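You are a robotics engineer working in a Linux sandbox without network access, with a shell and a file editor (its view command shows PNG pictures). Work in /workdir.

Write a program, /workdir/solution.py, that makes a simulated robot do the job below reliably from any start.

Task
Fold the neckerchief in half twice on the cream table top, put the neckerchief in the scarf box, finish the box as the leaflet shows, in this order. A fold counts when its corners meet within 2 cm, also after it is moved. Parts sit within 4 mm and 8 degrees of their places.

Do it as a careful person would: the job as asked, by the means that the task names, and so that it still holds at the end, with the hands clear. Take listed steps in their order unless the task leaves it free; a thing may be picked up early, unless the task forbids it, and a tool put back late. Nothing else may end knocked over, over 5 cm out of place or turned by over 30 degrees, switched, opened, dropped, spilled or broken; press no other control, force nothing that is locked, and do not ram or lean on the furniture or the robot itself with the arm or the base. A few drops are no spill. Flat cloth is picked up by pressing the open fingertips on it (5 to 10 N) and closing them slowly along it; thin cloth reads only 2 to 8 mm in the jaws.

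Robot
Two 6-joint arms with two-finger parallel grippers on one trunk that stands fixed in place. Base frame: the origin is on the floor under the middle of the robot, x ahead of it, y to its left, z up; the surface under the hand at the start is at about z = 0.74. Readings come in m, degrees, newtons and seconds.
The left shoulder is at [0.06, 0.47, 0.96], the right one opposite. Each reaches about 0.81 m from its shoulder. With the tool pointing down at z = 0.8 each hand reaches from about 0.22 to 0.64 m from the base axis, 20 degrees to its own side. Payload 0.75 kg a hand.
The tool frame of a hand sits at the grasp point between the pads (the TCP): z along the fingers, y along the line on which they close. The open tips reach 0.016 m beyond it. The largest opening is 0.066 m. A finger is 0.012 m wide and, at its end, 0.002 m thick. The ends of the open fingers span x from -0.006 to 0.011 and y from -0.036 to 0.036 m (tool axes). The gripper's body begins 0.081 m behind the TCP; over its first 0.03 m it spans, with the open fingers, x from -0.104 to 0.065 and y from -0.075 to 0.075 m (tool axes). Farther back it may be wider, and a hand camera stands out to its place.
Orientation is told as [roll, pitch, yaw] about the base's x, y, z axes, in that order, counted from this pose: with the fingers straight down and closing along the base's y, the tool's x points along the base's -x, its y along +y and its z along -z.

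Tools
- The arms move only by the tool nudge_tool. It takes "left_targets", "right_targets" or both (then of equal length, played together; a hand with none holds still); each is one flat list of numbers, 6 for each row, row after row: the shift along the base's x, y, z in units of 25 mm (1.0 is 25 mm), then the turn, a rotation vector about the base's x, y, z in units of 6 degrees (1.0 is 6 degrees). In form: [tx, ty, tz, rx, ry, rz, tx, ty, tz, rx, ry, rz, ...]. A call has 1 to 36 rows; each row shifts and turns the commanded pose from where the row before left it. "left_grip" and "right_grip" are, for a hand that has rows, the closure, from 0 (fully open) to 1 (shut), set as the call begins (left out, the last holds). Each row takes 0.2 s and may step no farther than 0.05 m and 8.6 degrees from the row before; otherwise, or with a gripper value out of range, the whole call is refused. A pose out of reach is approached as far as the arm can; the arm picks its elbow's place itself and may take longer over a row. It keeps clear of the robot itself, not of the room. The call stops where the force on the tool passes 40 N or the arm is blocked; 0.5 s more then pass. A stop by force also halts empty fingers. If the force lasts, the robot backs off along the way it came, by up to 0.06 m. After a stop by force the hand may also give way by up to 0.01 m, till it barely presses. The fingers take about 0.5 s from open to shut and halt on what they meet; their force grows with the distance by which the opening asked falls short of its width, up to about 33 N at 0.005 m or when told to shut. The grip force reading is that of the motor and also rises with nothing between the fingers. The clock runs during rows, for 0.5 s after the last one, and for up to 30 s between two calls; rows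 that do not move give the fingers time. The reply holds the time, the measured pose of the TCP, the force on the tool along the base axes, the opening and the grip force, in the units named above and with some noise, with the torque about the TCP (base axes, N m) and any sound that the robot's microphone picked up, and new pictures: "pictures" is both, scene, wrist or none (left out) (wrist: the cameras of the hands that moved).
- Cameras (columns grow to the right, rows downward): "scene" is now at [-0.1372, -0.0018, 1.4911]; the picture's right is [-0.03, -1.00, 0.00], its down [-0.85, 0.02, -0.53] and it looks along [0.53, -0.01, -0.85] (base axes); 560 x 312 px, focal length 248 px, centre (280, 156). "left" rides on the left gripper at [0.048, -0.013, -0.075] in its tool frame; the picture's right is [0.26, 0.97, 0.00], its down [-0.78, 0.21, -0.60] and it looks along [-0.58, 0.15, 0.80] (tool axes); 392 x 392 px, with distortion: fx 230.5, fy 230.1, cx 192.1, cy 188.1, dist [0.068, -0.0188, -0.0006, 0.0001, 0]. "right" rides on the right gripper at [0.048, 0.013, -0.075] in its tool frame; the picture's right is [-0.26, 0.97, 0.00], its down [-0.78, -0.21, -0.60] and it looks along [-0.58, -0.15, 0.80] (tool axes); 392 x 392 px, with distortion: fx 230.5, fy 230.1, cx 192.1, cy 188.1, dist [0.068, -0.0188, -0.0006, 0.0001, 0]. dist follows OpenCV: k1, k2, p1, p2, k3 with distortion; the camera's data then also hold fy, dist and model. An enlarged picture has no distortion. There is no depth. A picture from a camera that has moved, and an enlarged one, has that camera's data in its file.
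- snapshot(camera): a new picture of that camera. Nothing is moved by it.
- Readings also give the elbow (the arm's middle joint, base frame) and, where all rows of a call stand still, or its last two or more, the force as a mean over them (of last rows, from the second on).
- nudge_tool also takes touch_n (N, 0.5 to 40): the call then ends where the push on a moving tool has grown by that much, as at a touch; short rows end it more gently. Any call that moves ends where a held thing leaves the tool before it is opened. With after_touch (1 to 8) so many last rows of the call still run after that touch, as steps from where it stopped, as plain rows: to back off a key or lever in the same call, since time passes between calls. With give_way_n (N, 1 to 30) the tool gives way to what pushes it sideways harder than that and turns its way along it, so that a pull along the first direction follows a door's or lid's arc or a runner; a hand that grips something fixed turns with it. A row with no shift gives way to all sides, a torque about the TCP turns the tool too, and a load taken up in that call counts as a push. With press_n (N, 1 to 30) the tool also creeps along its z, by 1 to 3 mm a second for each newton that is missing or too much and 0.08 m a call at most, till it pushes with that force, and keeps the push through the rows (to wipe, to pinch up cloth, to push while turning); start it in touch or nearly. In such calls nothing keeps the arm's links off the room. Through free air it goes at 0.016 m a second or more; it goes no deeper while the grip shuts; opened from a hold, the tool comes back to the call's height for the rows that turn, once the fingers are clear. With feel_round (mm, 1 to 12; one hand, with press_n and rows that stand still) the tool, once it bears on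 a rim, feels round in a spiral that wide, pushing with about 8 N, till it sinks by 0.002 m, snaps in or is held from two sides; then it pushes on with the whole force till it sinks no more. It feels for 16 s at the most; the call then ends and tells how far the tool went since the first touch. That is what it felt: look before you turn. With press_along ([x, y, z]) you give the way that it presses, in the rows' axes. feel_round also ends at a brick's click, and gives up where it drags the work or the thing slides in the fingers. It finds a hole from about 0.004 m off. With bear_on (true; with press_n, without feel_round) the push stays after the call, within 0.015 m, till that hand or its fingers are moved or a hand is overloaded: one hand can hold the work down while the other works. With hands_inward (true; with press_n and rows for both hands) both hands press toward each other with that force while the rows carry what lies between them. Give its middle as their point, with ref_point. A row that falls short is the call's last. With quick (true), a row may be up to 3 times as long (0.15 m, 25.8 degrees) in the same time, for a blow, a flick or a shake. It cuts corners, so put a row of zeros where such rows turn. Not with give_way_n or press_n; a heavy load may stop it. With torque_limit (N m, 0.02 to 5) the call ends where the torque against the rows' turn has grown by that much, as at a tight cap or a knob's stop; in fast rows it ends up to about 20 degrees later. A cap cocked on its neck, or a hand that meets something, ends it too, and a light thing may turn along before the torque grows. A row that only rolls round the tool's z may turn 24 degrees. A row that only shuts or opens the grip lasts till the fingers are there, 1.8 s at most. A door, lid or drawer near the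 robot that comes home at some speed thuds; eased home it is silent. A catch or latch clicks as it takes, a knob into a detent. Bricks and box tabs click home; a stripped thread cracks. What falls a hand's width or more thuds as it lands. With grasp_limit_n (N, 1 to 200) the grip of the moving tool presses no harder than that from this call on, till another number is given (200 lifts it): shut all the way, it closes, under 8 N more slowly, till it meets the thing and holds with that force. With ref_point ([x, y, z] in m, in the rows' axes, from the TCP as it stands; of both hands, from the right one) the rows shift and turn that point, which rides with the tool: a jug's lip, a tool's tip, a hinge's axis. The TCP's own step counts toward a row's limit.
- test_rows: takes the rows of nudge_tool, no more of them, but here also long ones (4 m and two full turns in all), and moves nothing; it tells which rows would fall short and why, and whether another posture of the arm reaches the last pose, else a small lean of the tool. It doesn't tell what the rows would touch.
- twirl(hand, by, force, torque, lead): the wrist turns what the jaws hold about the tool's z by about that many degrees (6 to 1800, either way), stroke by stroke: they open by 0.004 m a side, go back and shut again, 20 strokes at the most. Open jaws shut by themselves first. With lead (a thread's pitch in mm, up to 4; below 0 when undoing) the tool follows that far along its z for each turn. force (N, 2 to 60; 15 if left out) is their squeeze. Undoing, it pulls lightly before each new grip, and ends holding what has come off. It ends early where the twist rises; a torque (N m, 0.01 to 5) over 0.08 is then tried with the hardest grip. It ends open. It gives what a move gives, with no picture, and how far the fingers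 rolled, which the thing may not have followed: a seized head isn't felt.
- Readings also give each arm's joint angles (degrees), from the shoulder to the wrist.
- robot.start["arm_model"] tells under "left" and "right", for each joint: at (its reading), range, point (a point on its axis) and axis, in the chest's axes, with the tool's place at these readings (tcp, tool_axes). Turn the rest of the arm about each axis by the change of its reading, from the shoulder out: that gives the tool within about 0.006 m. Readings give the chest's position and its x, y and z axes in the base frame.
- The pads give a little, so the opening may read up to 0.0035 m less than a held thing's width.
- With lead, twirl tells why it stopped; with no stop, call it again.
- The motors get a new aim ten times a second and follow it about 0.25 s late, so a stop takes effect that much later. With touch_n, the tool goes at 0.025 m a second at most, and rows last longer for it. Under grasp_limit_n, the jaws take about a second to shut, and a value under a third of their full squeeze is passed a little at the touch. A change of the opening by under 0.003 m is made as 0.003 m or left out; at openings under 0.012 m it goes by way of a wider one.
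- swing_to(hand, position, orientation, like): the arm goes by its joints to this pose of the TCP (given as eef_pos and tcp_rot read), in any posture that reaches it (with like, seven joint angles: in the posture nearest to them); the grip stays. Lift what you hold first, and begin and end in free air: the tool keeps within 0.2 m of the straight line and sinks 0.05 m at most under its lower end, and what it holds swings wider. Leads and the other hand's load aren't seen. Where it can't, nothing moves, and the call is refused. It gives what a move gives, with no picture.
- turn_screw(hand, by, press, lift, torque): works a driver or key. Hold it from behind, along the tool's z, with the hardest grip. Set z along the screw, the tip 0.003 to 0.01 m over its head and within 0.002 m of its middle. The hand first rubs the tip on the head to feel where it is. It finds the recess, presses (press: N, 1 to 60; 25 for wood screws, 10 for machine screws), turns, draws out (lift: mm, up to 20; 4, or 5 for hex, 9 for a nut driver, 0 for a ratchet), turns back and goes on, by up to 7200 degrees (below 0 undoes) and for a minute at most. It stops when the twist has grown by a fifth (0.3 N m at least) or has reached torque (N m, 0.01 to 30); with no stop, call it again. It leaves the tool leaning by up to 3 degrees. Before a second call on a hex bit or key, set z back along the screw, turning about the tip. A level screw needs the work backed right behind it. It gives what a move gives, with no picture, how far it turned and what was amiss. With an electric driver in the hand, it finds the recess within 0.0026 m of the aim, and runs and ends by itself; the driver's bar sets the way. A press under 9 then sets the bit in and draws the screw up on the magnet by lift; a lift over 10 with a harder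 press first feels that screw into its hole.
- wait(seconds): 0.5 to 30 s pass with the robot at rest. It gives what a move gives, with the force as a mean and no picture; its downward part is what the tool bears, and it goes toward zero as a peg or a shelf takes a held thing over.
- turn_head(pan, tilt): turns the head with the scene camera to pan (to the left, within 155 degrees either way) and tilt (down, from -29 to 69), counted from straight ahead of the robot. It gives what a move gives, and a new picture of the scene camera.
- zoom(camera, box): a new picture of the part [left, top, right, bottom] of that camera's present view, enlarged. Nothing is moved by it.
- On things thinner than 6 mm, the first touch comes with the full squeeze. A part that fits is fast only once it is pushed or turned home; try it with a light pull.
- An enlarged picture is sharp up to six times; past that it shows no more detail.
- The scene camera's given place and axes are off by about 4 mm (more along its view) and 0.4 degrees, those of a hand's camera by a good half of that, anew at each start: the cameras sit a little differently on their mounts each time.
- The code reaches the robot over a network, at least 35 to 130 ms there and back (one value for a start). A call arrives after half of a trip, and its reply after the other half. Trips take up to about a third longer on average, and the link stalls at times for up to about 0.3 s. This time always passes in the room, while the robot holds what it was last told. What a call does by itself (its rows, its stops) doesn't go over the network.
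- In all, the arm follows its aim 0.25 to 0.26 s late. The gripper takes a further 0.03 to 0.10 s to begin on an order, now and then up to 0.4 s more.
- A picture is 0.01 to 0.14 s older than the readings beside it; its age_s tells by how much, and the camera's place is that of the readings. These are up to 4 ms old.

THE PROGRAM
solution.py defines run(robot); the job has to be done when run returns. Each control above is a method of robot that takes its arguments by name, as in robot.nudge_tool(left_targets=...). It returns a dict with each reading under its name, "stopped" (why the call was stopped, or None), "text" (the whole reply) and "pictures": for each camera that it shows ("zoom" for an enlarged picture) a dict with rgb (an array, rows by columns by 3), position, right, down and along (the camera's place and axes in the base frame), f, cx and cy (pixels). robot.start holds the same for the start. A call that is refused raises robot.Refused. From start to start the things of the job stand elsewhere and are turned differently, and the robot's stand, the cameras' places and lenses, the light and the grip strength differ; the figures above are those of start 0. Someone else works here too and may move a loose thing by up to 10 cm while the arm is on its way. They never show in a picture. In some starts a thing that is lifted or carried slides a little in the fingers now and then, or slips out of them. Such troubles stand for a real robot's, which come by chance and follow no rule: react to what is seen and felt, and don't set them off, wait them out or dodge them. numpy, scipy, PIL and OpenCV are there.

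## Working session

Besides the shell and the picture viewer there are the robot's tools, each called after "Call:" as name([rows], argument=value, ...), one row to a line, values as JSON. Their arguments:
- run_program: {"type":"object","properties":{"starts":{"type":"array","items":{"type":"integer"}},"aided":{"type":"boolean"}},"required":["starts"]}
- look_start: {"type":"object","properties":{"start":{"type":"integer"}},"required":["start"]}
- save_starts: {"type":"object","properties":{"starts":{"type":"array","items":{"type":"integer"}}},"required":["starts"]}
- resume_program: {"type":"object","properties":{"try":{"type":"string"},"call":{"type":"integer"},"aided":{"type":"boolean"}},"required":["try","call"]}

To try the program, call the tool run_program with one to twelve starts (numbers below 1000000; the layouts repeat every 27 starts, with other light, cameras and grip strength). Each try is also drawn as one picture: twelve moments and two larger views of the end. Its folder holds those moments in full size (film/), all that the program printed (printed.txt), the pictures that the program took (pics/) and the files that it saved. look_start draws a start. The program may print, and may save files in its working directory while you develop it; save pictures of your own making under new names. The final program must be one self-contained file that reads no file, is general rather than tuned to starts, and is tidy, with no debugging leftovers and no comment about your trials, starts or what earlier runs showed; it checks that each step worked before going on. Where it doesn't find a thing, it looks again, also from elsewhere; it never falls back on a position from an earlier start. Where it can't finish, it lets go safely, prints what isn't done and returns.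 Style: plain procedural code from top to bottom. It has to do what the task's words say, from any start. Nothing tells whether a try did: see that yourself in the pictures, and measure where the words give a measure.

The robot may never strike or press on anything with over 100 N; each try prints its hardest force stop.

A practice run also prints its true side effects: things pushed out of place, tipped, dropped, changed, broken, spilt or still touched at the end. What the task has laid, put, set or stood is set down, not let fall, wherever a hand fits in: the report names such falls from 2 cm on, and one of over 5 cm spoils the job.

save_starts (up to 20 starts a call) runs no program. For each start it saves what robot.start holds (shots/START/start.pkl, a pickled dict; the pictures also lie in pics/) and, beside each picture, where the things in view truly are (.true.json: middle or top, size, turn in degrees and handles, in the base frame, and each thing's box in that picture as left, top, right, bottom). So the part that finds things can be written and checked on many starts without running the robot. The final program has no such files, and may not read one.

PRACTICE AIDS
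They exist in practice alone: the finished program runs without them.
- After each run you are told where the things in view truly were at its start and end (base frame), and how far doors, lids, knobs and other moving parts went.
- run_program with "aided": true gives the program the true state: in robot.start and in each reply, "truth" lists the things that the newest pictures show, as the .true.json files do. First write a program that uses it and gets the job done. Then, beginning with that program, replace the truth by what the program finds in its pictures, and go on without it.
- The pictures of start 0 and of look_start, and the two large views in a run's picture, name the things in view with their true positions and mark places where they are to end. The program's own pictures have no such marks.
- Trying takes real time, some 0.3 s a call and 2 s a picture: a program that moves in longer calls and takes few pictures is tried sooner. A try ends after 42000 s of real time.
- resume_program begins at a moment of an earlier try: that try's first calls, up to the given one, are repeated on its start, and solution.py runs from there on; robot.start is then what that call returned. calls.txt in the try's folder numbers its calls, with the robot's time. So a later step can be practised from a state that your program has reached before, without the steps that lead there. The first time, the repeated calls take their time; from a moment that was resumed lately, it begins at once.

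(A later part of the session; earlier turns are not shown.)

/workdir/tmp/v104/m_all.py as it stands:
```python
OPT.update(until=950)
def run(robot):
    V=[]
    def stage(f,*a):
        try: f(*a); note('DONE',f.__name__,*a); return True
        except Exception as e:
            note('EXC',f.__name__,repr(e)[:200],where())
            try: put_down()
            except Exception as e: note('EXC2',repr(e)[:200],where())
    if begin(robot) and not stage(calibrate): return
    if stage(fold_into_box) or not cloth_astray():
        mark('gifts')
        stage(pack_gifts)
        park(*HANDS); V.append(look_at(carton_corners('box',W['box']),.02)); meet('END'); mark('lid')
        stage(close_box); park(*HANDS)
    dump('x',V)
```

```bash
cd /workdir; cat dev/p7b_fold.py
```

```text
# ---------------------------------------------------------------- folding

MIDDLE_HOLD = np.array([CLOTH / 2, 0.014])
MIDDLE_PATCHES = [patch((CLOTH / 2 - half, CLOTH / 2 + half), (0.006, depth)) for half, depth in ((0.06, 0.15), (0.09, 0.18), (0.045, 0.21))]


def ahead():
    """How much farther off than usual the table begins."""
    return max(W["near"] - 0.222, 0.0)


def edge_middle(plan, edge):
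    """The sheet at the middle of an edge, set along it by the dots and by the stripe's length from the corners."""
    sheet, stripe = edge[3, 0], 0.0172
    middle = on_sheet(sheet, (CLOTH / 2, stripe))
    fits = [fit_print(plan, sheet, uv) for uv in MIDDLE_PATCHES]
    shifts = [0.0] + [(on_sheet(fit, (CLOTH / 2, stripe)) - middle) @ sheet[1] for fit, miss in fits if miss < 0.15]
    for first, way in ((0, 1), (6, -1)):
        if all((i, 0) in edge for i in range(first, 3, way)):
            points = [on_sheet(edge[i, 0], (NODES[i] - way * (NODES[0] - stripe) * (i == first), stripe)) for i in range(first, 3 + way, way)]
            shifts.append(way * (CLOTH / 2 - stripe - sum(map(dist, points, points[1:]))))
    note("middle", np.array(shifts) * 1000)
    return np.vstack([sheet[0] + np.median(shifts) * sheet[1], sheet[1:]])


def pinch_pair(plan, spots):
    """Both hands pinch their spots (xy, yaw, lean), after a close look."""
    hover(spots)
    seen = {hand: close_look(hand, plan, spot[0]) for hand, spot in spots.items()}
    return all(xy is not None for xy in seen.values()) and pinch({hand: (seen[hand], *spots[hand][1:]) for hand in spots})


def middle_spots(plan, edges):
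    """Pinches (xy, yaw, lean) for both hands at the middles of two opposite edges; None if there are none."""
    choices = []
    for pair in zip(edges, edges[2:] + edges[:2]):
        if all((3, 0) in edge for edge in pair) and pair[0][3, 0][2] @ heading(-90) > 0.6:
            sheets = {hand: edge_middle(plan, edge) for hand, edge in zip(HANDS, pair)}
            spots, total = {}, 0
            for hand, sheet in sheets.items():
                xy = on_sheet(sheet, MIDDLE_HOLD)
                cost, yaw, lean = pinch_choice(hand, xy, sheet[1], bearing(sheet[2]))
                spots[hand], total = (xy, yaw, lean), total + cost
            choices.append((total, spots))
    cost, spots = min(choices, key=lambda choice: choice[0], default=(np.inf, None))
    return spots if cost < 4 else None


def bar_poses(grips, x, y, height, line, rolls, toes=(0, 0)):
    """The hands' poses at the ends of a fold that runs from the right hand to the left one in the direction `line`.

    grips: each hand's distance from the fold's middle and its yaw from `line`.
    rolls: the hands' turns about the fold; toes: their leans toward its middle.
    """
    poses = {}
    for hand, roll, toe in zip(HANDS, np.broadcast_to(rolls, 2), toes):
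        half, yaw = grips[hand]
        point = above(np.array([x, y]) + SIDE[hand] * half * heading(line), height)
        R = turn(np.append(-np.radians(roll) * heading(line), 0)) @ tool_pose(point, line + yaw, -SIDE[hand] * toe, line)[:3, :3]
        poses[hand] = frame(point - TIP * R[:, 2], R)
    return poses


def fold_pose(xy, height, line, roll, toe):
    """The right hand's pose on a fold that it holds alone."""
    return bar_poses(dict.fromkeys(HANDS, (0.0, 180)), *xy, height, line, roll, (0, toe))["right"]


def carry_bar(grips, path, step=0.03, **options):
    """Takes the fold through (x, y, height, line, rolls, toes); tells whether it has got there and is still held."""
    poses = [bar_poses(grips, *point) for point in path]
    glide({hand: [both[hand] for both in poses] for hand in HANDS}, step, **options)
    note("bar", [((pose(hand) - poses[-1][hand])[:3, 3] * 1000).round() for hand in HANDS], [opening(hand) for hand in HANDS])
    return holds_cloth(*HANDS) and all(gap(pose(hand), poses[-1][hand])[0] < 0.04 for hand in HANDS)


def lay_bar(grips, path, tag):
    """Lets the cloth hang still at the path's first point, then lays it down briskly, so that its hems do not tuck under."""
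    if not carry_bar(grips, path[:1], rest=8):
        return False
    oc("hang" + tag)
    mark("hang" + tag)
    return carry_bar(grips, path[1:], 0.145, swivel=22.0, quick=True, rest=1)


def leave_fold(*hands):
    still(hands, 3, dict.fromkeys(hands, 0.02))
    glide({hand: [shifted(pose(hand), -0.03 * pose(hand)[:3, 2]), shifted(pose(hand), -0.05 * pose(hand)[:3, 2] + 0.04 * UP)]
           for hand in hands}, step=0.012)


FIRST_LAY = [(0.59, 0.185, 95), (0.51, 0.165, 100), (0.435, 0.13, 95), (0.393, 0.09, 78), (0.373, 0.055, 60), (0.361, 0.03, 46),
             (0.355, 0.016, 36)]


def first_fold(plan, spots):
    """Lifts the cloth by the middles of two edges, so that it hangs double, and lays it down toward the robot."""
    if not pinch_pair(plan, spots):
        return False
    left, right = (spots[hand][0] for hand in HANDS)
    middle, line = (left + right) / 2, wrap(bearing(left - right) - 90) + 90
    grips = {hand: (0.182, 180 * round((yaw - line) / 180)) for hand, (_, yaw, _) in spots.items()}
    low, high = free_lane(0.23)
    out, y = ahead(), max(np.clip(high, -0.075, -0.045), low - 0.025)
    lay = [(x + out, y, height, 90, roll, (-5, -5)) for x, height, roll in FIRST_LAY]
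    if not carry_bar(grips, [(*middle, 0.12, line, 0), (*middle, 0.24, line, 10), (0.48 + out, y, 0.25, 90, 24), (0.55 + out, y, 0.24, 90, 70), lay[0]]):
        return False
    if not lay_bar(grips, lay, "A"):
        return False
    carry_bar(grips, [(0.32 + out, y, 0.014, 90, 18), (0.262 + out, y, 0.014, 90, 0)], 0.015)
    meet("laidA")
    leave_fold(*HANDS)
    return True


def cloth_ends(plan, start, way):
    """How far the cloth goes on from a point in this way."""
    steps = np.arange(0, 0.25, 0.001)
    inside = plan_sample(plan, cloth_outline(plan)[1], start + steps[:, None] * unit(way))
    return float(steps[np.argmax(np.r_[inside[:-1], 0] < 0.5)])


def lower_edge(xy, way):
    """How far from xy the cloth ends in this way, between the right hand's fingers."""
    plan, steps = cloth_plan(hand_view("right"), xy - 0.06, xy + 0.06, cell=0.001), np.arange(-0.02, 0.03, 0.0005)
    points = xy + steps[:, None, None] * way + np.linspace(-0.018, 0.018, 37)[:, None] * [-way[1], way[0]]
    return float(steps[plan_sample(plan, plan["red"], points).mean(1) > 0.5].max(initial=steps[0]))


def pinch_step(plan, rim, out):
    """The right hand pinches both layers at their open edge. On two free layers it would take only the upper one.

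    So the leaning tips stand on the strip by which the lower layer juts out, and its ridge lifts the upper one into the pads.
    """
    yaw, aim = bearing(out), 0.008
    lean = next((lean for lean in (30, 34, 38) if reaches("right", tool_pose(above(rim + out * 0.02, 0.0), yaw, lean))), 42)
    hover({"right": (rim, yaw, lean)})
    xy = close_look("right", plan, rim)
    if xy is None:
        return False
    for _ in range(3):
        press_on({"right": (xy + aim * out, yaw, lean)}, 0.005)
        tip, seen = apply(pose("right"), [0.0095, 0, TIP])[:2], close_look("right", plan, rim, 0.05)
        xy = xy if seen is None else xy + out * ((seen - xy) @ out)
        beyond, room = (tip - xy) @ out, lower_edge(tip, out)
        dump("step", (hand_view("right"), xy, out))
        note("step", (beyond + room) * 1000, np.array([beyond, room]) * 1000)
        if room > -0.0007 and -0.003 < beyond < 0.006:
            gather(["right"])
            dump("drawn", see_cloth()["view"]); meet("drawn")  # DEV
            return holds_cloth("right")
        aim += np.clip(min(0.001 - beyond, room - 0.0015), -0.005, 0.005)
    return False


SECOND_LAY = [(0.605, 0.212, 76), (0.49, 0.172, 70), (0.39, 0.077, 52), (0.34, 0.032, 38), (0.32, 0.018, 30)]
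TRAIL = 0.14                                # the square swings round behind a hand like a trailer of this length


def second_fold(plan, rim, spine, out):
    """Lifts the doubled cloth by the middles of its open edge and of its fold, and lays it down again."""
    if not pinch_step(plan, rim, out):
        return False
    yaw, aside = bearing(out), 41 + 250 * rim[1]
    glide({"right": [fold_pose(tips("right")[:2], 0.016, yaw + 180, aside, 8)]}, step=0.01, rest=1)
    xy = spine + out * ((tips("right")[:2] - spine) @ out - (CLOTH / 2 - 0.019))
    lean = next((lean for lean in (0, 4) if reaches("left", tool_pose(above(xy, 0.0), yaw, lean))), 8)
    hover({"left": (xy, yaw, lean)}, 0.1)
    dump("close_left", (hand_view("left"), plan["view"], xy))
    press_on({"left": (xy, yaw, lean)}, 0.002)
    length = dist(tips("left")[:2], tips("right")[:2])
    gather(["left"])
    note("length", length)
    mark("heldB")
    grips = dict.fromkeys(HANDS, (length / 2, 180))
    if holds_cloth(*HANDS) and turn_bar(grips, aside) and lay_bar(grips, second_lay(), "B"):
        meet("laidB")
        mark("laidB")
        leave_square()


def second_lay():
    y = min(max(free_lane(0.305)[0], 0.0), free_lane(0.135)[1])
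    return [(x + ahead(), y, height, 93, roll, (12, 12)) for x, height, roll in SECOND_LAY]


def turn_bar(grips, aside):
    """Lifts a fold that runs away from the robot and turns it crosswise. The right wrist can follow only if it is bent over."""
    middle = (tips("left") + tips("right"))[:2] / 2
    lift(HANDS, 0.04)
    if not carry_bar(grips, [(*(middle + [0.005, 0.01]), 0.13, 180, (-5, aside + 10), (4, 8)),
                             (*(middle + [0.02, 0.025]), 0.22, 170, (0, aside + 15), (5, 10)), (0.42, 0.0, 0.24, 140, (40, 60), (14, 10))]):
        return False
    cross_wrist("right", -16)
    x, y, _, *grip = second_lay()[0]
    return carry_bar(grips, [(0.48, y / 2, 0.245, 100, 68, (14, 8)), (x, y, 0.235, *grip)])


def leave_square():
    """Lets go of the square. The left hand first draws it round by its closed corner, till the last fold faces the box."""
    leave_fold("right")
    park("right")
    meet("right off")
    xy, trailing, path = tips("left")[:2], -42.0, []
    twist = yaw_of("left") - trailing
    glide({"left": [tool_pose(above(xy, 0.02), trailing + twist)]}, swivel=3.5)
    while trailing < 53:
        xy = xy - 0.012 * heading(trailing + 78)
        trailing += np.degrees(0.012 / TRAIL)
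        path.append((*xy, 0.02, trailing + twist))
    haul({"left": path})
    leave_fold("left")


SCOOP_SPAN = 0.036


def scoop_pose(xy, way, lean):
    """The pose in which the lower fingertip stands on the table at xy and points this way."""
    T = tool_pose(above(xy, 0.0), way - 90, lean, way)
    return shifted(T, (SCOOP_SPAN / 2 + 0.002) * T[:3, 1] * np.sign(T[2, 1]) + 0.002 * UP)


def scoop(target, inward):
    """The right hand slides one finger under the cloth as far as `target`, about in the direction `inward`, and shuts."""
    blocks = blocks_but("cloth")
    for lean, way in ((lean, inward + by) for lean in (45, 40, 35, 30) for by in (0, -10, 10, -20, 20, -30, 30)):
        over = tool_pose(above(target - 0.02 * heading(way), 0.1), way - 90, 20, way)
        start, end = scoop_pose(target - 0.044 * heading(way), way, lean), scoop_pose(target, way, lean)
        if (way - outward("right", target) > 22 and clearance(gripper_points(start, SCOOP_SPAN), blocks) > 0.011
                and reaches("right", over) and reaches("right", over, shifted(start, UP * 0.06), start, end, margin=-0.1)):
            break
    else:
        raise Trouble("the folded neckerchief cannot be reached")
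    swing({"right": over}, grips={"right": SCOOP_SPAN})
    come_down({"right": start}, SCOOP_SPAN)
    still(["right"], 6, press_n=3, press_along=[0, 0, -1])
    note("scoop", target, inward, way, lean, (pose("right") - start)[:3, 3] * 1000)
    peek("scoop", ["right"])
    step = np.r_[(end - pose("right"))[:2, 3] / 16, 0, 0, 0, 0]
    nudge({"right": [step] * 16 + [np.zeros(6)] * 2}, press_n=3, press_along=[0, 0, -1])
    note("slid", (pose("right") - end)[:3, 3] * 1000)
    peek("slid", ["right"])
    still(["right"], 10, {"right": 0}, press_n=3, press_along=[0, 0, -1], grasp_limit_n=8)
    note("scooped", opening("right"))
    lift(["right"], 0.02)
    note("raised", opening("right"))
    return holds_cloth("right")


BOX_WAY = [(0.04, 0.1), (0.04, -0.045), (-0.088, -0.072)]       # this and the next are in the box's frame
COMPARTMENT, COMPARTMENT_HALF, BOX_FLOOR = np.array([-0.029, 0.0]), 0.123, 0.004


def overhang(plan, corner, way, across):
    """How far lower layers jut out in this way at a corner of the upper one."""
    outline = plan["low"] + cloth_outline(plan)[0] * plan["cell"] - corner
    outline = outline[(abs(outline @ unit(across)) < 0.03) & (outline @ unit(way) > -0.03)]
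    return float(np.percentile(outline @ unit(way), 90)) if len(outline) else np.inf


def edge_heights(hand, corner, along, inward):
    """How high the cloth stands at an open corner, and at the fold in which the edge that runs `along` from it ends.

    The hand's camera looks across the cloth from low down, so that it has that edge against the table.
    """
    way, xy = bearing(-inward) - 7 * SIDE[hand], corner + 0.09 * unit(along) + 0.17 * unit(inward)
    swing({hand: tool_pose(above(xy, 0.12), way, 30)}, grips={hand: JAWS})
    glide({hand: [tool_pose(above(xy, 0.072), way, 55)]}, swivel=3.0, rest=2, pictures="wrist")
    view, steps, heights = hand_view(hand), np.arange(-0.01, 0.21, 0.002), np.arange(0, 0.06, 0.0005)
    points = np.array([above(corner + step * unit(along), -0.01) for step in steps])[:, None] + heights[:, None] * UP
    tops = (heights * (sample(cloth_red(view).astype(np.float32), project(view, points)) > 0.5)).max(1)
    base = np.percentile(tops[(steps > 0.04) & (steps < 0.12)], 25)
    dump("low", (view, corner, along, inward))
    note("LOW", np.array([tops[steps < 0.025].max() - base, tops[steps > 0.12].max() - base, base - 0.01]) * 1000)
    park(hand)
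    return tops[steps < 0.025].max() - base, tops[steps > 0.12].max() - base


def corners_meet(juts, curl=0.0):
    """Whether the corners are close enough, when lower layers jut out so far and the upper corner stands so high."""
    return np.linalg.norm(np.r_[np.maximum(np.add(juts, 0.005), 0), 0.7 * curl]) < 0.0165


def share_covered(plan):
    return cloth_outline(plan)[1].sum() * (plan["cell"] / CLOTH) ** 2


def square_in_box():
    """Of a cloth that lies well folded at the box: the shift that would centre it, and its turn from the walls. Otherwise None."""
    view = look_at(carton_corners("box", W["box"]), 0.02)
    plan = cloth_plan(view, W["box"][:2] - [0.2, 0.2], W["box"][:2] + [0.16, 0.22], BOX_FLOOR + 0.003)
    dump("boxed", view)
    sheets = flat_part(plan, [sheet for sheet, _ in find_corners(plan, 0.5)])
    if (0, 0) not in sheets or len(sheets) < 3 or share_covered(plan) > 0.32:
        return None
    corner, u, v = sheets[0, 0]
    juts = overhang(plan, corner, -u, v), overhang(plan, corner, -v, u)
    sheet = sheets.get((1, 1), sheets[0, 0])
    shift = apply(flat_frame(W["box"]), [*COMPARTMENT, 0])[:2] - on_sheet(sheet, (CLOTH / 4, CLOTH / 4))
    turned = wrap(bearing(sheet[1] + sheet[2]) - 45 - W["box"][2], 90)
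    note("IN BOX", np.array(juts) * 1000, len(sheets), share_covered(plan), shift * 1000, turned)
    return (shift, turned) if corners_meet(juts) else None


def draw_into_box(trailing):
    """The right hand draws the square, whose middle lies in the direction `trailing` from it, over the box's wall.

    It never pushes the cloth, and the last stretch, across the compartment, turns the square in line with the walls.
    """
    box, xy = flat_frame(W["box"]), tips("right")[:2]
    twist, path = yaw_of("right") - trailing, []
    goals = apply(box, np.c_[BOX_WAY, np.zeros(len(BOX_WAY))])[:, :2]
    for goal in goals:
        while dist(xy, goal) > 0.008 and len(path) < 120:
            turned = np.clip(wrap(bearing(xy - goal) - trailing), -75, 75)
            xy = xy - 0.01 * heading(trailing + turned)
            trailing += np.degrees(0.01 / TRAIL * np.sin(np.radians(turned)))
            to_wall = apply(np.linalg.inv(box), [*xy, 0])[1] - SHAPES["box"][0][1]
            height = min(np.interp(to_wall, (0.03, 0.13), (0.075, 0.03)), np.interp(dist(xy, goals[-1]), (0, 0.15), (0.028, 0.075)))
            yaw = np.clip(trailing + twist, *outward("right", xy) + np.array([-155, 155]))
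            path.append((*xy, height, yaw))
    path = leaning_poses("right", path[1::2] + path[-1:])
    note("draw", len(path), trailing)
    for part in (path[:1], path[1:]):
        glide({"right": part}, step=0.021, rest=1)
        if not holds_cloth("right") or gap(pose("right"), part[-1])[0] > 0.03:
            return
    square = square_in_box()
    shift = 0.01 * unit(goals[-1] - goals[-2]) if square is None else square[0]
    xy = np.clip(apply(np.linalg.inv(box), [*(tips("right")[:2] + shift), 0])[:2], (-0.115, -0.098), (0.0, 0.0))
    glide({"right": [tool_pose(above(apply(box, [*xy, 0]), 0.022), yaw)]}, step=0.01, rest=1)
    still(["right"], 3, {"right": 0.02})
    lift(["right"], 0.08)
```

```bash
cd /workdir; cat dev/p7c_job.py; cat dev/m_all.py
```

```text
# ---------------------------------------------------------------- the neckerchief, from the heap into the box

def edge_pair(corners):
    """Pinches (xy, yaw, lean) for both hands at the two ends of one edge, and the way in which the cloth lies from it;
    None if there are none."""
    ways, best = [way for sheet in corners for way in (sheet, flipped(sheet))], (20.0, None)
    for left, right in ((left, right) for left in ways for right in ways if left[0, 1] > right[0, 1]):
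        way = unit(right[0] - left[0])
        if 0.3 < dist(left[0], right[0]) < 0.41 and left[2] @ right[2] > 0.5 and min(left[1] @ way, -right[1] @ way) > 0.8:
            spots, total = {}, 4 * (1 + way[1])
            for hand, sheet in zip(HANDS, (left, right)):
                xy = on_sheet(sheet, CORNER_HOLD)
                cost, yaw, lean = pinch_choice(hand, xy, sheet[1], wrap(bearing(sheet[1]) - 90, 180))
                spots[hand], total = (xy, yaw, lean), total + cost
            best = min(best, (total, (spots, left[2])), key=lambda choice: choice[0])
    return best[1]


def spread_by_edge(plan, spots, inward):
    if pinch_pair(plan, spots):
        line = bearing(spots["left"][0] - spots["right"][0])
        yaws = {hand: 180 * round((yaw + 90 - line) / 180) for hand, (_, yaw, _) in spots.items()}
        note("edge pair", 0.33, line, yaws)
        half = hang_taut(yaws, 0.338)
        if half is not None:
            lay_flat(half, yaws, inward @ heading(line - 90) > 0)


def spread_from_heap(plan, attempt):
    """Each hand turns so that the edge between them runs straight. Which edge that is at the older hold shows in the length:
    a pinch gathers up some of the edge along which it closes."""
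    holds = hang_by_two_corners(plan, attempt)
    if holds is None:
        return
    kept, last = holds

    def yaws(sense):
        return {hold["hand"]: hold["twist"] - SIDE[hold["hand"]] * 90 + 45 * way for hold, way in ((kept, sense), (last, last["sense"]))}
    sense, longer = SIDE[kept["hand"]], 0.035 * last["across"]
    half = hang_taut(yaws(sense), 0.35 + longer)
    if half is not None and kept["sense"] * np.sign(0.324 + longer - 2 * half) != sense:
        sense = -sense
        half = hang_taut(yaws(sense), 0.35 + longer)
    note("SENSE", kept["hand"], sense * SIDE[kept["hand"]], last["sense"] * SIDE[last["hand"]], last["across"], yaws(sense))
    if half is not None:
        lay_flat(half, yaws(sense), True)


def cloth_astray():
    """Whether much of the cloth lies on the box or the lid, or away from the middle of the table."""
    cartons = np.vstack([carton_blocks(name) for name in SHAPES])
    return len(W["cloth"]) > 0 and np.mean([abs(xy[1] - cloth_middle()) > 0.3 or xy[0] > 0.7 or clearance([above(xy, 0.0)], cartons) < 0
                                            for xy in W["cloth"]]) > 0.3


def fetch_cloth(attempt):
    """Pinches the cloth where it lies, clear of the box's walls, and lifts it to the middle of the table."""
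    middle, box = np.median(W["cloth"], axis=0), flat_frame(W["box"])
    hand = "right" if middle[1] < cloth_middle() else "left"
    in_box = np.abs(apply(np.linalg.inv(box), np.c_[W["cloth"], np.zeros(len(W["cloth"]))])[:, :2] - [-0.029, 0]).max(1) < 0.085
    for k in np.argsort(np.linalg.norm(W["cloth"] - middle, axis=1))[attempt % 3:]:
        xy, way = W["cloth"][k], W["box"][2] + 45 * (attempt % 4 // 2) + 90 * (attempt % 2)
        cost, yaw, lean = (0, wrap(way, 180), 0) if in_box[k] and hand == "right" else pinch_choice(hand, xy, heading(way))
        if cost < 3:
            hover({hand: (xy, yaw, lean)})
            if pinch({hand: (xy, yaw, lean)}, 0.008):
                haul({hand: [(*xy, 0.25, yaw), (*(xy + unit(shoulder(hand)[:2] - xy) * 0.05), 0.42, yaw),
                             (0.36, cloth_middle() + SIDE[hand] * 0.1, 0.4, outward(hand, (0.36, 0)))]})
            return


def fold_point(plan, sheets, i):
    """Where the i-th line of nodes goes round the fold, and how much longer the print makes the half under it."""
    j = max(j for k, j in sheets if k == i and j < 3)
    inner = on_sheet(sheets[i, j], NODES[[i, j]])
    rest = cloth_ends(plan, inner, sheets[i, j][2])
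    point = inner + unit(sheets[i, j][2]) * rest
    return point, CLOTH - NODES[j] - rest - dist(point, on_sheet(sheets[i, 0], (NODES[i], 0)))


def lower_stripe_shows(plan, corner, u, v):
    """Whether white shows outside the upper layer's stripe at a corner, which is then short or tucked in."""
    uv, inner = patch((-0.015, 0.024), (-0.015, 0.024)), cv2.erode(cloth_outline(plan)[1], np.ones((5, 5)))
    return plan_sample(plan, plan["ink"] * inner, corner + uv[uv.min(1) < 0.008] @ [u, v]).max() > 0.55


def read_fold(plan, edges):
    """Of a cloth that is well folded once: the middles of its open edge and of its fold, and the way from the fold to
    that edge. Otherwise None."""
    needed = (0, 0), (3, 0), (6, 0), (3, 1)
    edge = next((edge for edge in edges if all(node in edge for node in needed) and edge[3, 0][2][0] < -0.9), None)
    if edge is None or not 0.45 < share_covered(plan) < 0.58:
        return None
    ends = [(i, on_sheet(edge[i, 0], (u, 0)), way * edge[i, 0][1], edge[i, 0][2]) for i, u, way in ((0, 0, 1), (6, CLOTH, -1))]
    for i, corner, u, v in ends:
        step, shear, longer = overhang(plan, corner, -v, u), overhang(plan, corner, -u, v), fold_point(plan, edge, i)[1]
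        note("ONCE", np.array([step, shear, longer, lower_stripe_shows(plan, corner, u, v) / 1000]) * 1000)
        if lower_stripe_shows(plan, corner, u, v) or not (-0.008 < step < 0.013 and shear < 0.01 and -0.005 < longer < 0.026):
            return None
    _, corner, u, v = min(ends, key=lambda end: end[1][1])
    if edge_heights("left", corner, v, u)[0] > 0.013:       # this corner will lie hidden at the bottom
        return None
    sheet = edge_middle(plan, edge)
    return on_sheet(sheet, (CLOTH / 2, 0)), fold_point(plan, edge, 3)[0], heading(bearing(sheet[1] * np.sign(sheet[1][1])) - 90)


def read_square(plan, sheets):
    """Of a cloth that is well folded twice: its sheets, told so that v runs toward the last fold. Otherwise None.

    The lowest corner is hidden. It is short of the others if the first fold stands up as a loop, which narrows the square.
    """
    if not all(node in sheets for node in ((0, 0), (0, 1), (1, 0), (1, 1))) or not 0.21 < share_covered(plan) < 0.31:
        return None
    turned = {(j, i): flipped(sheet) for (i, j), sheet in sheets.items()}
    sheets, turned = sorted((sheets, turned), key=lambda told: -np.linalg.det(told[1, 1][1:]))
    corner, u, v = sheets[0, 0]
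    juts = overhang(plan, corner, -u, v), overhang(plan, corner, -v, u)
    longer = fold_point(plan, sheets, 1)[1], fold_point(plan, turned, 1)[1]
    note("TWICE", np.array([*juts, *longer]) * 1000, share_covered(plan))
    if not (corners_meet(juts) and -0.015 < longer[0] < 0.022 and -0.014 < longer[1] < 0.02):
        if abs(wrap(bearing(-v) - 85)) < 15: edge_heights("right", corner, u, v)  # DEV
        return None
    curl, loop = edge_heights("right", corner, u, v)
    return sheets if corners_meet(juts, curl) and curl < 0.014 and loop < 0.022 else None


def box_square(plan, sheets, attempt):
    """Takes the square next to its closed corner, which stands a little off the table, and draws it into the box."""
    sheet = sheets.get((2, 2), sheets[1, 1])
    inner = on_sheet(sheet, (CLOTH / 2 - (0.031, 0.019, 0.049)[attempt % 3], 0.15))
    target = inner + unit(sheet[2]) * (cloth_ends(plan, inner, sheet[2]) - 0.014)
    box = locate_carton("box")[0]
    W["box"] = W["box"] if box is None else box
    if scoop(target, bearing(-sheet[2]) - 15):
        draw_into_box(bearing(on_sheet(sheet, (CLOTH / 4, CLOTH / 4)) - target))


def cloth_boxed():
    """Whether the cloth lies folded in its compartment."""
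    inside = [clearance([above(xy, 0.0)], carton_blocks("box")) < 0 for xy in W["cloth"]]
    square = square_in_box() if np.sum(inside) > 0.6 * len(inside) else None
    if square is None:
        return False
    meet("BOXED")
    shift, turned = square
    return CLOTH / 4 * abs(heading(turned)).sum() + abs(shift @ flat_frame(W["box"])[:2, :2]).max() < COMPARTMENT_HALF + 0.035


def next_step(attempt, done):
    """Looks at the cloth and gives what comes next for it: a function and its arguments. `done` lists the earlier steps."""
    def fresh(step, times=2):
        return done[-times:] != [step] * times
    if cloth_astray():
        return fetch_cloth, attempt
    plan = see_cloth()
    corners = [sheet for sheet, _ in find_corners(plan, 0.4)]
    edges = by_edges(flat_part(plan, corners))
    note("NODES", len(corners), len(edges[0]))
    true_state(plan)  # DEV
    square = read_square(plan, edges[0]) if fresh(box_square, 4) else None
    if square is not None:
        return box_square, plan, square, done.count(box_square)
    fold = read_fold(plan, edges) if fresh(second_fold) else None
    if fold is not None:
        return second_fold, plan, *fold
    spots = middle_spots(plan, edges) if fresh(first_fold) and len(edges[0]) >= 35 else None
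    if spots is not None:
        return first_fold, plan, spots
    pair = edge_pair(corners) if fresh(spread_by_edge) and share_covered(plan) > 0.62 else None
    if pair is not None:
        return spread_by_edge, plan, *pair
    return spread_from_heap, plan, [step is spread_from_heap for step in [None, *done][::-1]].index(False)


def fold_into_box():
    done = []
    for attempt in range(40):
        try:
            clear_the_table()
            mark("look")
            if cloth_boxed():
                return
            step, *arguments = next_step(attempt, done)
            if W["reply"]["time_s"] > OPT["until"] or len(done) >= OPT["steps"]: break  # DEV
            done.append(step)
            note("STEP", step.__name__)
            step(*arguments)
        except (Trouble, W["robot"].Refused) as trouble:
            note("TROUBLE", trouble, where())
            unload()
        put_down()
    raise Trouble("the neckerchief is not folded and in the box")
OPT.update(until=1300,steps=30,gifts=1000)
def run(robot):
    V=[]
    def stage(f,*a):
        try: f(*a); note('DONE',f.__name__,*a); return True
        except Exception as e:
            note('EXC',f.__name__,repr(e)[:200],where())
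            try: put_down()
            except Exception as e: note('EXC2',repr(e)[:200],where())
    if begin(robot) and not stage(calibrate): return
    if stage(fold_into_box) and W['reply']['time_s']<OPT['gifts']:
        mark('gifts')
        stage(pack_gifts)
        park(*HANDS); V.append(look_at(carton_corners('box',W['box']),.02)); meet('END'); mark('lid')
        stage(close_box); park(*HANDS)
    dump('x',V)
    if 'MOCK' not in globals(): W['robot'].turn_head(pan=0,tilt=-25)
```

```bash
cd /workdir; cat dev/p7_cloth.py
```

```text
# ---------------------------------------------------------------- holding the cloth

CLOTH_SQUEEZE = 7
PINCH_SPAN = 0.045
ONE_LAYER = 0.00245                         # a pinched single layer reads less than this
CORNER_HOLD = np.array([0.031, 0.015])      # along the edge on which the jaws close, and in from it


def holds_cloth(*hands):
    return all(opening(hand) > 0.0012 for hand in hands)


def pinch_choice(hand, xy, way, wish=None):
    """(cost, yaw, lean) of the easiest pinch at xy that closes along `way`; the cost is infinite if there is none."""
    best = (np.inf, 0.0, 0.0)
    out, blocks = outward(hand, xy), np.vstack([[PLATE], carton_blocks("box"), carton_blocks("lid")])
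    for yaw in (out + wrap(bearing(way) + side - out) for side in (90, -90)):
        ahead = 1 if abs(yaw - out) < 90 else -1
        for lean in np.array([0, 6, 12, -8, 18, 24, -16, 30, 36]) * ahead:
            T = tool_pose(above(xy, 0.0), yaw, lean)
            if clearance(gripper_points(T, PINCH_SPAN), blocks) > 0.008 and reaches(hand, T, shifted(T, UP * 0.08)):
                best = min(best, (abs(lean) / 15 + abs(yaw - (out if wish is None else wish)) / 90, yaw, lean))
                break
    return best


def hover(spots, aside=0.0):
    """Brings the open hands over their spots (xy, yaw, lean), each from its own side, and has their cameras look."""
    goals = {hand: tool_pose(above(xy, 0.075), yaw, lean) for hand, (xy, yaw, lean) in spots.items()}
    if aside:
        swing({hand: shifted(T, [0, aside * SIDE[hand], 0.03]) for hand, T in goals.items()})
    swing(goals, grips={hand: JAWS for hand in spots}, rest=2, pictures="wrist")


def close_look(hand, plan, xy, radius=0.09, within=0.017):
    """Where the hand's picture shows the bit of cloth that the plan has at xy; None if it is no longer there."""
    view = hand_view(hand)
    close = cloth_plan(view, xy - 0.12, xy + 0.12)
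    points = xy + patch((-radius, radius), (-radius, radius))
    near_cloth = cv2.dilate(plan["red"].astype(np.float32), np.ones((9, 9))) * cv2.erode(plan["seen"].astype(np.float32), np.ones((7, 7)), borderValue=0)
    points = points[(np.linalg.norm(points - xy, axis=1) < radius) & (plan_sample(plan, near_cloth, points) > 0.5)]
    shift = np.zeros(2)
    for blur in (0.005, 0.002):
        due = plan_at(plan, points, blur)[0]

        def misses(shift):
            ink, seen = plan_at(close, points + shift, blur)
            return (ink - seen * due) / max(np.linalg.norm(seen * due), 1e-3)
        shift = least_squares(lambda shift: np.r_[misses(shift), 10 * shift], shift, x_scale=1e-3, max_nfev=12).x
    note("close look", hand, shift * 1000, "%.2f" % (misses(shift) ** 2).sum())
    dump("close_" + hand, (view, plan["view"], xy))
    return xy + shift if (misses(shift) ** 2).sum() < 0.85 and np.linalg.norm(shift) < within else None


def come_down(goals, span):
    """Lowers the hands to their goals in steps that never go back up, so that the joints' friction keeps its way."""
    for attempt in range(3):
        glide({hand: [shifted(T, UP * 0.04)] for hand, T in goals.items()}, step=0.02, grips=span if isinstance(span, dict) else dict.fromkeys(goals, span))
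        for room in (0.029, 0.021, 0.015, 0.01, 0.006, 0.003):
            glide({hand: [shifted(T, UP * min(room, pose(hand)[2, 3] - T[2, 3] - 0.0015))] for hand, T in goals.items()}, step=0.015)
        note("down", [(pose(hand) - T)[:3, 3] * 1000 for hand, T in goals.items()])
        if all(abs((pose(hand) - T)[:2, 3] @ T[:2, 1]) < 0.002 for hand, T in goals.items()):
            break


def press_on(spots, high=0.0, span=PINCH_SPAN, force=7):
    """Presses the open fingertips evenly on the cloth at each spot (xy, yaw, lean)."""
    come_down({hand: tool_pose(above(xy, 0.002 + high), yaw, lean) for hand, (xy, yaw, lean) in spots.items()}, span)
    still(spots, 8, press_n=force, press_along=[0, 0, -1])
    level = {hand: np.r_[0, 0, 0, np.cross(UP, pose(hand)[:3, 1]) * pose(hand)[2, 1]] for hand in spots}
    nudge({hand: [row] + [np.zeros(6)] * 3 for hand, row in level.items()}, press_n=force, press_along=[0, 0, -1])
    note("pressed", [(tips(hand) - above(spots[hand][0], 0)) * 1000 for hand in spots])
    peek("pressed", spots)


def gather(hands, force=7):
    """Shuts the pressing fingers slowly."""
    still(hands, 10, {hand: 0 for hand in hands}, press_n=force, press_along=[0, 0, -1], grasp_limit_n=CLOTH_SQUEEZE)
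    stuck = [hand for hand in hands if opening(hand) > 0.0055]
    if stuck:
        note("stuck", [opening(hand) for hand in hands])
        still(stuck, 5, dict.fromkeys(stuck, 0), press_n=force, grasp_limit_n=CLOTH_SQUEEZE + 2)
    note("pinched", [(hand, opening(hand)) for hand in hands])
    peek("pinched", hands)


def pinch(spots, high=0.0):
    """Pinches the cloth at each spot (xy, yaw, lean) and lifts a little; tells whether the hands have it."""
    press_on(spots, high)
    gather(list(spots))
    lift(spots, 0.04)
    note("lifted", [opening(hand) for hand in spots])
    return holds_cloth(*spots) and all(opening(hand) < 0.007 for hand in spots)


def leaning_poses(hand, points, sag=0.025):
    """Tool poses for (x, y, height, yaw) of the fingertips, leaning outward as far as the reach asks for."""
    leans = [0]
    for *xy, height, yaw in points:
        out = outward(hand, xy)             # the motors' aim lies above and beyond the sagging hand
        poses = ((lean, tool_pose(above(xy, height), yaw, lean, out)) for lean in range(max(leans[-1] - 8, 0), 110, 4))
        leans.append(next((lean for lean, T in poses if reaches(hand, T, shifted(T, sag * np.r_[heading(out) / 2, 1]), margin=5)), None))
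        if leans[-1] is None:
            raise Trouble(f"the {hand} arm cannot carry the cloth to {np.round([*xy, height], 2)}")
    leans, steps = np.array(leans[1:]), np.arange(len(points))
    leans = (leans - 6 * abs(steps[:, None] - steps)).max(1)
    leans = np.convolve(np.pad(leans, 1, "edge"), [0.25, 0.5, 0.25], "valid")
    return [tool_pose(above(xy, height), yaw, lean, outward(hand, xy)) for (*xy, height, yaw), lean in zip(points, leans)]


def haul(paths, brisk=False, **options):
    """Takes the fingertips through (x, y, height, yaw), in one quick row each if brisk; tells whether they have got there
    with the cloth."""
    points = {hand: [np.r_[tips(hand) - UP * W["table"], yaw_of(hand)]] for hand in paths}
    for goals in zip(*paths.values()):
        count = 3 if brisk else 1 + int(max(max(dist(points[hand][-1][:3], goal[:3]) / 0.03, abs(points[hand][-1][3] - goal[3]) / 6)
                                            for hand, goal in zip(paths, goals)))
        for hand, goal in zip(paths, goals):
            points[hand] += list(np.linspace(points[hand][-1], goal, count + 1)[1:])
    for hand, way in points.items():        # the wrist does not roll all the way round
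        for point in way[1:]:
            point[3] = np.clip(point[3], outward(hand, point) - 160, outward(hand, point) + 160)
    begun = 1
    for sag in (0.025, 0.055):              # an arm that has fallen short goes on with more lean
        poses = {hand: leaning_poses(hand, way[begun:], sag) for hand, way in points.items()}
        if brisk:
            glide({hand: way[2::3] for hand, way in poses.items()}, 0.148, 24.0, quick=True, **options)
        else:
            glide(poses, 0.046, **options)
        left = sum(np.linalg.norm(np.array(way)[:, :3] + UP * W["table"] - tips(hand), axis=1) for hand, way in points.items())
        note("haul", [((tips(hand) - above(way[-1], way[-1][2])) * 1000).round() for hand, way in points.items()], [opening(hand) for hand in paths])
        if left[-1] < 0.04 * len(paths) or brisk or W["reply"]["stopped"] or not holds_cloth(*paths):
            break
        begun = max(int(left.argmin()), 1)
    return holds_cloth(*paths) and left[-1] < 0.05 * len(paths)


def haul_both(path, half, yaws, **options):
    """Takes both hands, `half` to either side of the cloth's middle line, through (x, height)."""
    return haul({hand: [(x, cloth_middle() + SIDE[hand] * half, height, yaws[hand]) for x, height in path] for hand in HANDS},
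                **options)


def let_go(*hands):
    """Opens the hands and draws them back from the cloth."""
    still(hands, 3, dict.fromkeys(hands, 0.035))
    glide({hand: [shifted(pose(hand), -0.07 * pose(hand)[:3, 2])] for hand in hands}, step=0.015)


def put_down():
    """Lays what the hands still hold of the cloth on the middle of the table, and parks them."""
    holding = [hand for hand in HANDS if holds_cloth(hand) and opening(hand) < 0.015 and tips(hand)[2] > W["table"] + 0.05]
    for hand in HANDS:
        if hand not in holding and tips(hand)[2] < W["table"] + 0.06:
            still([hand], 3, {hand: max(opening(hand), 0.035)})
    park(*(hand for hand in HANDS if hand not in holding))
    if holding:
        half = min(dist(tips("left"), tips("right")) / 2, 0.15) if len(holding) == 2 else 0.05
        try:
            uncross_wrists(holding)
            haul({hand: [(x, cloth_middle() + SIDE[hand] * half, height, np.clip(yaw_of(hand), -135, 135))
                         for x, height in ((0.36, np.clip(tips(hand)[2] - W["table"], 0.15, 0.3)), (0.46, 0.04))] for hand in holding})
        finally:
            let_go(*holding)
            park(*holding)


# ---------------------------------------------------------------- spreading the cloth

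def hold_on(hand, sheet, u, doubt):
    """A hold on the sheet's first edge, at the length u along it."""
    xy, corner = on_sheet(sheet, (u, CORNER_HOLD[1])), bool(u < CLOTH / 2)
    inward = bearing(unit(sheet[2]) + corner * unit(sheet[1]))
    cost, yaw, lean = pinch_choice(hand, xy, sheet[1], inward + SIDE[hand] * 40)
    return {"hand": hand, "spot": (xy, yaw, lean), "corner": corner, "cost": cost + doubt,
            "twist": SIDE[hand] * 40 + wrap(yaw - inward - SIDE[hand] * 40), "sense": np.sign(np.linalg.det(sheet[1:]))}


def corner_holds(hand, plan, sheets):
    """Holds at flat corners, closing along each sheet's first edge."""
    near = patch((0.006, 0.065), (0.006, 0.03))
    return [hold_on(hand, sheet, CORNER_HOLD[0], 4 * (print_misses(plan, sheet, near, 0.002) ** 2).sum()) for sheet in sheets]


def single_holds(hands, plan, worth, borders=True):
    """Holds on a single layer, the best first. worth(xy) tells how well a place suits; below zero it does not."""
    corners = [way for sheet, _ in find_corners(plan, 0.42) if worth(sheet[0]) > 0 for way in (sheet, flipped(sheet))]
    edges = [(sheet, 3 + 8 * miss - worth(xy)) for sheet, miss in (find_borders(plan) if borders else [])
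             for xy in [on_sheet(sheet, (CLOTH / 2, 0))] if worth(xy) > 0]
    holds = [hold for hand in hands for hold in corner_holds(hand, plan, corners)]
    holds += [hold_on(hand, sheet, CLOTH / 2, doubt) for hand in hands for sheet, doubt in sorted(edges, key=lambda edge: edge[1])[:12]]
    return sorted((hold for hold in holds if hold["cost"] < np.inf), key=lambda hold: hold["cost"])


def take_hold(plan, hold, thickest=ONE_LAYER):
    """Pinches the cloth at a hold; lets go again if more than one layer has come along."""
    hand, (xy, yaw, lean) = hold["hand"], hold["spot"]
    dump("tip", (plan["view"], [], hold["spot"]))
    note("HOLD", hand, "corner" * hold["corner"], xy, "%.0f %.0f cost %.1f twist %.0f" % (yaw, lean, hold["cost"], hold["twist"]))
    hover({hand: hold["spot"]})
    xy = close_look(hand, plan, xy, 0.04, 0.012)
    if xy is not None and pinch({hand: (xy, yaw, lean)}, 0.002) and opening(hand) < thickest:
        return True
    if xy is not None:
        lift([hand], -0.025)
        let_go(hand)
    park(hand)
    return False


def table_end():
    """An x at which cloth hangs down in front of the table. Drawn up over the edge from there, it cannot tuck under."""
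    return 0.175 + ahead()


def trail_tip(hold, turned, lower):
    """Lets the cloth hang from one hold and draws it onto the table, so that its farthest corner trails. Gives the way to that."""
    hand, side = hold["hand"], SIDE[hold["hand"]]
    start, end = np.array([table_end(), -side * 0.07]), np.array([0.59 + ahead(), side * 0.19])
    yaw = hold["twist"] - side * (148 - turned)
    up = [(*tips(hand)[:2], 0.3, yaw_of(hand)), (0.3, -side * 0.02, 0.55, yaw), (*start, 0.55, yaw)]
    over = [(*start, 0.4 - lower, yaw), (*(start + end) / 2, 0.37 - lower, yaw), (*end, 0.27 - lower, yaw)]
    return unit(start - end) if haul({hand: up}, rest=5) and haul({hand: over}, rest=1) else None


def on_corner(hold):
    """Whether a hand has a corner and nothing else."""
    return hold["corner"] and opening(hold["hand"]) < ONE_LAYER


def trail_corner(holds, half):
    """Lets the cloth hang from two holds and draws it onto the table. Gives the plan and the holds on corners that trail
    there, the best first: those next to a corner that is held."""
    yaws = {hand: hold["twist"] - SIDE[hand] * 90 for hand, hold in holds.items()}
    near = table_end()
    if not haul_both([(0.42, 0.3), (0.3, 0.44), (near, 0.44)], half, yaws, rest=5):
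        return None, []
    oc("hang0")
    if not haul_both([(near, 0.22), (near + 0.2, 0.19), (near + 0.42, 0.07)], half, yaws, rest=1):
        return None, []
    plan = see_cloth()
    dump("trail", plan["view"])
    meet("TRAILED")
    sheets, found = [way for sheet, _ in find_corners(plan, 0.42) for way in (sheet, flipped(sheet))], []
    keepers = [hand for hand in HANDS if on_corner(holds[hand])]
    for keeper in keepers or HANDS:
        for sheet in sheets:
            way = tips(keeper)[:2] - sheet[0]
            if 0.25 < np.linalg.norm(way) < 0.4 and unit(way) @ unit(sheet[1]) > 0.9 or not keepers and way[0] > 0.15:
                along, across = corner_holds(OTHER[keeper], plan, [sheet, flipped(sheet)])
                shared = {"last": bool(keepers), "sense": along["sense"]}
                doubt = 1.5 * (bool(keepers) and along["sense"] != SIDE[OTHER[keeper]])
                found += [{**hold, **shared, "across": k, "cost": hold["cost"] + 2 * k + doubt} for k, hold in enumerate((along, across))]
    return plan, sorted((hold for hold in found if hold["cost"] < np.inf), key=lambda hold: hold["cost"])


def hang_by_two_corners(plan, attempt):
    """From any heap: gets a corner into each hand, two that are neighbours. Gives the holds, the older first, or None.

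    Hung from a point of its edge, the cloth ends in a corner; hung from that point and that corner, in a neighbour of it.
    """
    middle = np.median(W["cloth"], axis=0)
    choices = single_holds(HANDS, plan, lambda xy: 10 * dist(xy, middle))
    choices = [hold for k, hold in enumerate(choices) if all(dist(hold["spot"][0], other["spot"][0]) > 0.025 for other in choices[:k])]
    if attempt % 4 >= min(len(choices) + 1, 3) or not choices:
        return fetch_cloth(attempt // 2)
    kept, new, lower = choices[attempt % 4 % len(choices)], None, 0.0
    if not take_hold(plan, kept, 0.003 + 0.001 * (attempt % 4)):
        return None
    for turned in (0, 50, -40, 90, 0, 50):
        if new is None:
            way = trail_tip(kept, turned, lower)
            if way is None:
                return None
            plan = see_cloth()
            dump("trail", plan["view"])
            meet("TRAILED")
            last = ((plan["low"] + cloth_outline(plan)[0] * plan["cell"]) @ way).max()
            if last - tips(kept["hand"])[:2] @ way < 0.2:
                lower = min(lower + 0.1, 0.2)
            choices = single_holds([OTHER[kept["hand"]]], plan, lambda xy: 20 * (xy @ way - last + 0.1), on_corner(kept) or turned == 90)
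            if not choices or not take_hold(plan, choices[0]):
                continue
            new = choices[0]
        mark("PC")
        holds = {hold["hand"]: hold for hold in (kept, new)}
        half = dist(tips("left"), tips("right")) / 2
        plan, choices = trail_corner(holds, half)
        if not choices and holds_cloth(*HANDS):
            plan, choices = trail_corner(holds, half - 0.03)
        if not holds_cloth(*HANDS):
            return None
        free = choices[0]["hand"] if choices else (kept if on_corner(new) else new)["hand"]
        kept, new, lower = holds[OTHER[free]], None, 0.0
        let_go(free)
        if choices and take_hold(plan, choices[0]):
            new = choices[0]
            if new["last"]:
                return kept, new
        else:
            park(free)
    return None


def hang_taut(yaws, most):
    """Lifts the cloth by two corners and takes the hands apart till it holds them back, or up to `most`. Gives half their
    distance, or None if the cloth is lost."""
    def apart(step):
        nudge({hand: [[0, SIDE[hand] * step / 2, 0, 0, 0, 0], np.zeros(6)] for hand in HANDS})
        return tips("left")[1] - tips("right")[1]
    x, _, z = (tips("left") + tips("right")) / 2
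    if not haul_both([(np.clip(x, 0.36, 0.48), height) for height in (np.clip(z - W["table"], 0.15, 0.39), 0.39)], 0.124, yaws):
        return None
    widths = [apart(0.012)]
    while widths[-1] < most - 0.008 and len(widths) < 16:
        widths.append(apart(0.012))
        if widths[-1] - widths[-2] < 0.006:
            widths.append(apart(-0.026))
            break
    note("taut", np.array(widths) * 1000)
    return widths[-1] / 2 if holds_cloth(*HANDS) else None


# The x and the height of the hands. The first way begins with a level run, so that the hem trails when it lands and does not tuck under.
LAY_TOWARD = [(0.655, 0.412), (0.517, 0.392), (0.455, 0.29), (0.41, 0.155), (0.315, 0.068), (0.262, 0.018)]
LAY_AWAY = [(0.175, 0.29), (0.3, 0.27), (0.45, 0.2), (0.56, 0.11), (0.617, 0.05), (0.635, 0.028)]


def lay_flat(half, yaws, toward):
    """Lays out the cloth that hangs taut from two corners. It is to trail on the side on which it leaves the fingers."""
    reach = shoulder("left")[0] + np.sqrt(0.7 ** 2 - (shoulder("left")[1] + abs(cloth_middle()) - half) ** 2)
    path = [(min(x + ahead(), reach), height) for x, height in (LAY_TOWARD if toward else LAY_AWAY)]
    if toward:
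        laid = haul_both(path[:1], half, yaws, rest=10) and haul_both(path[1:], half, yaws, brisk=True, rest=2)
        dump("laid", see_cloth()["view"]); meet("LAID")  # DEV
    else:
        laid = haul_both([(0.3, 0.47), (table_end(), 0.47)], half, yaws, rest=6) and haul_both(path, half, yaws, rest=2)
    if laid:
        let_go(*HANDS)
```

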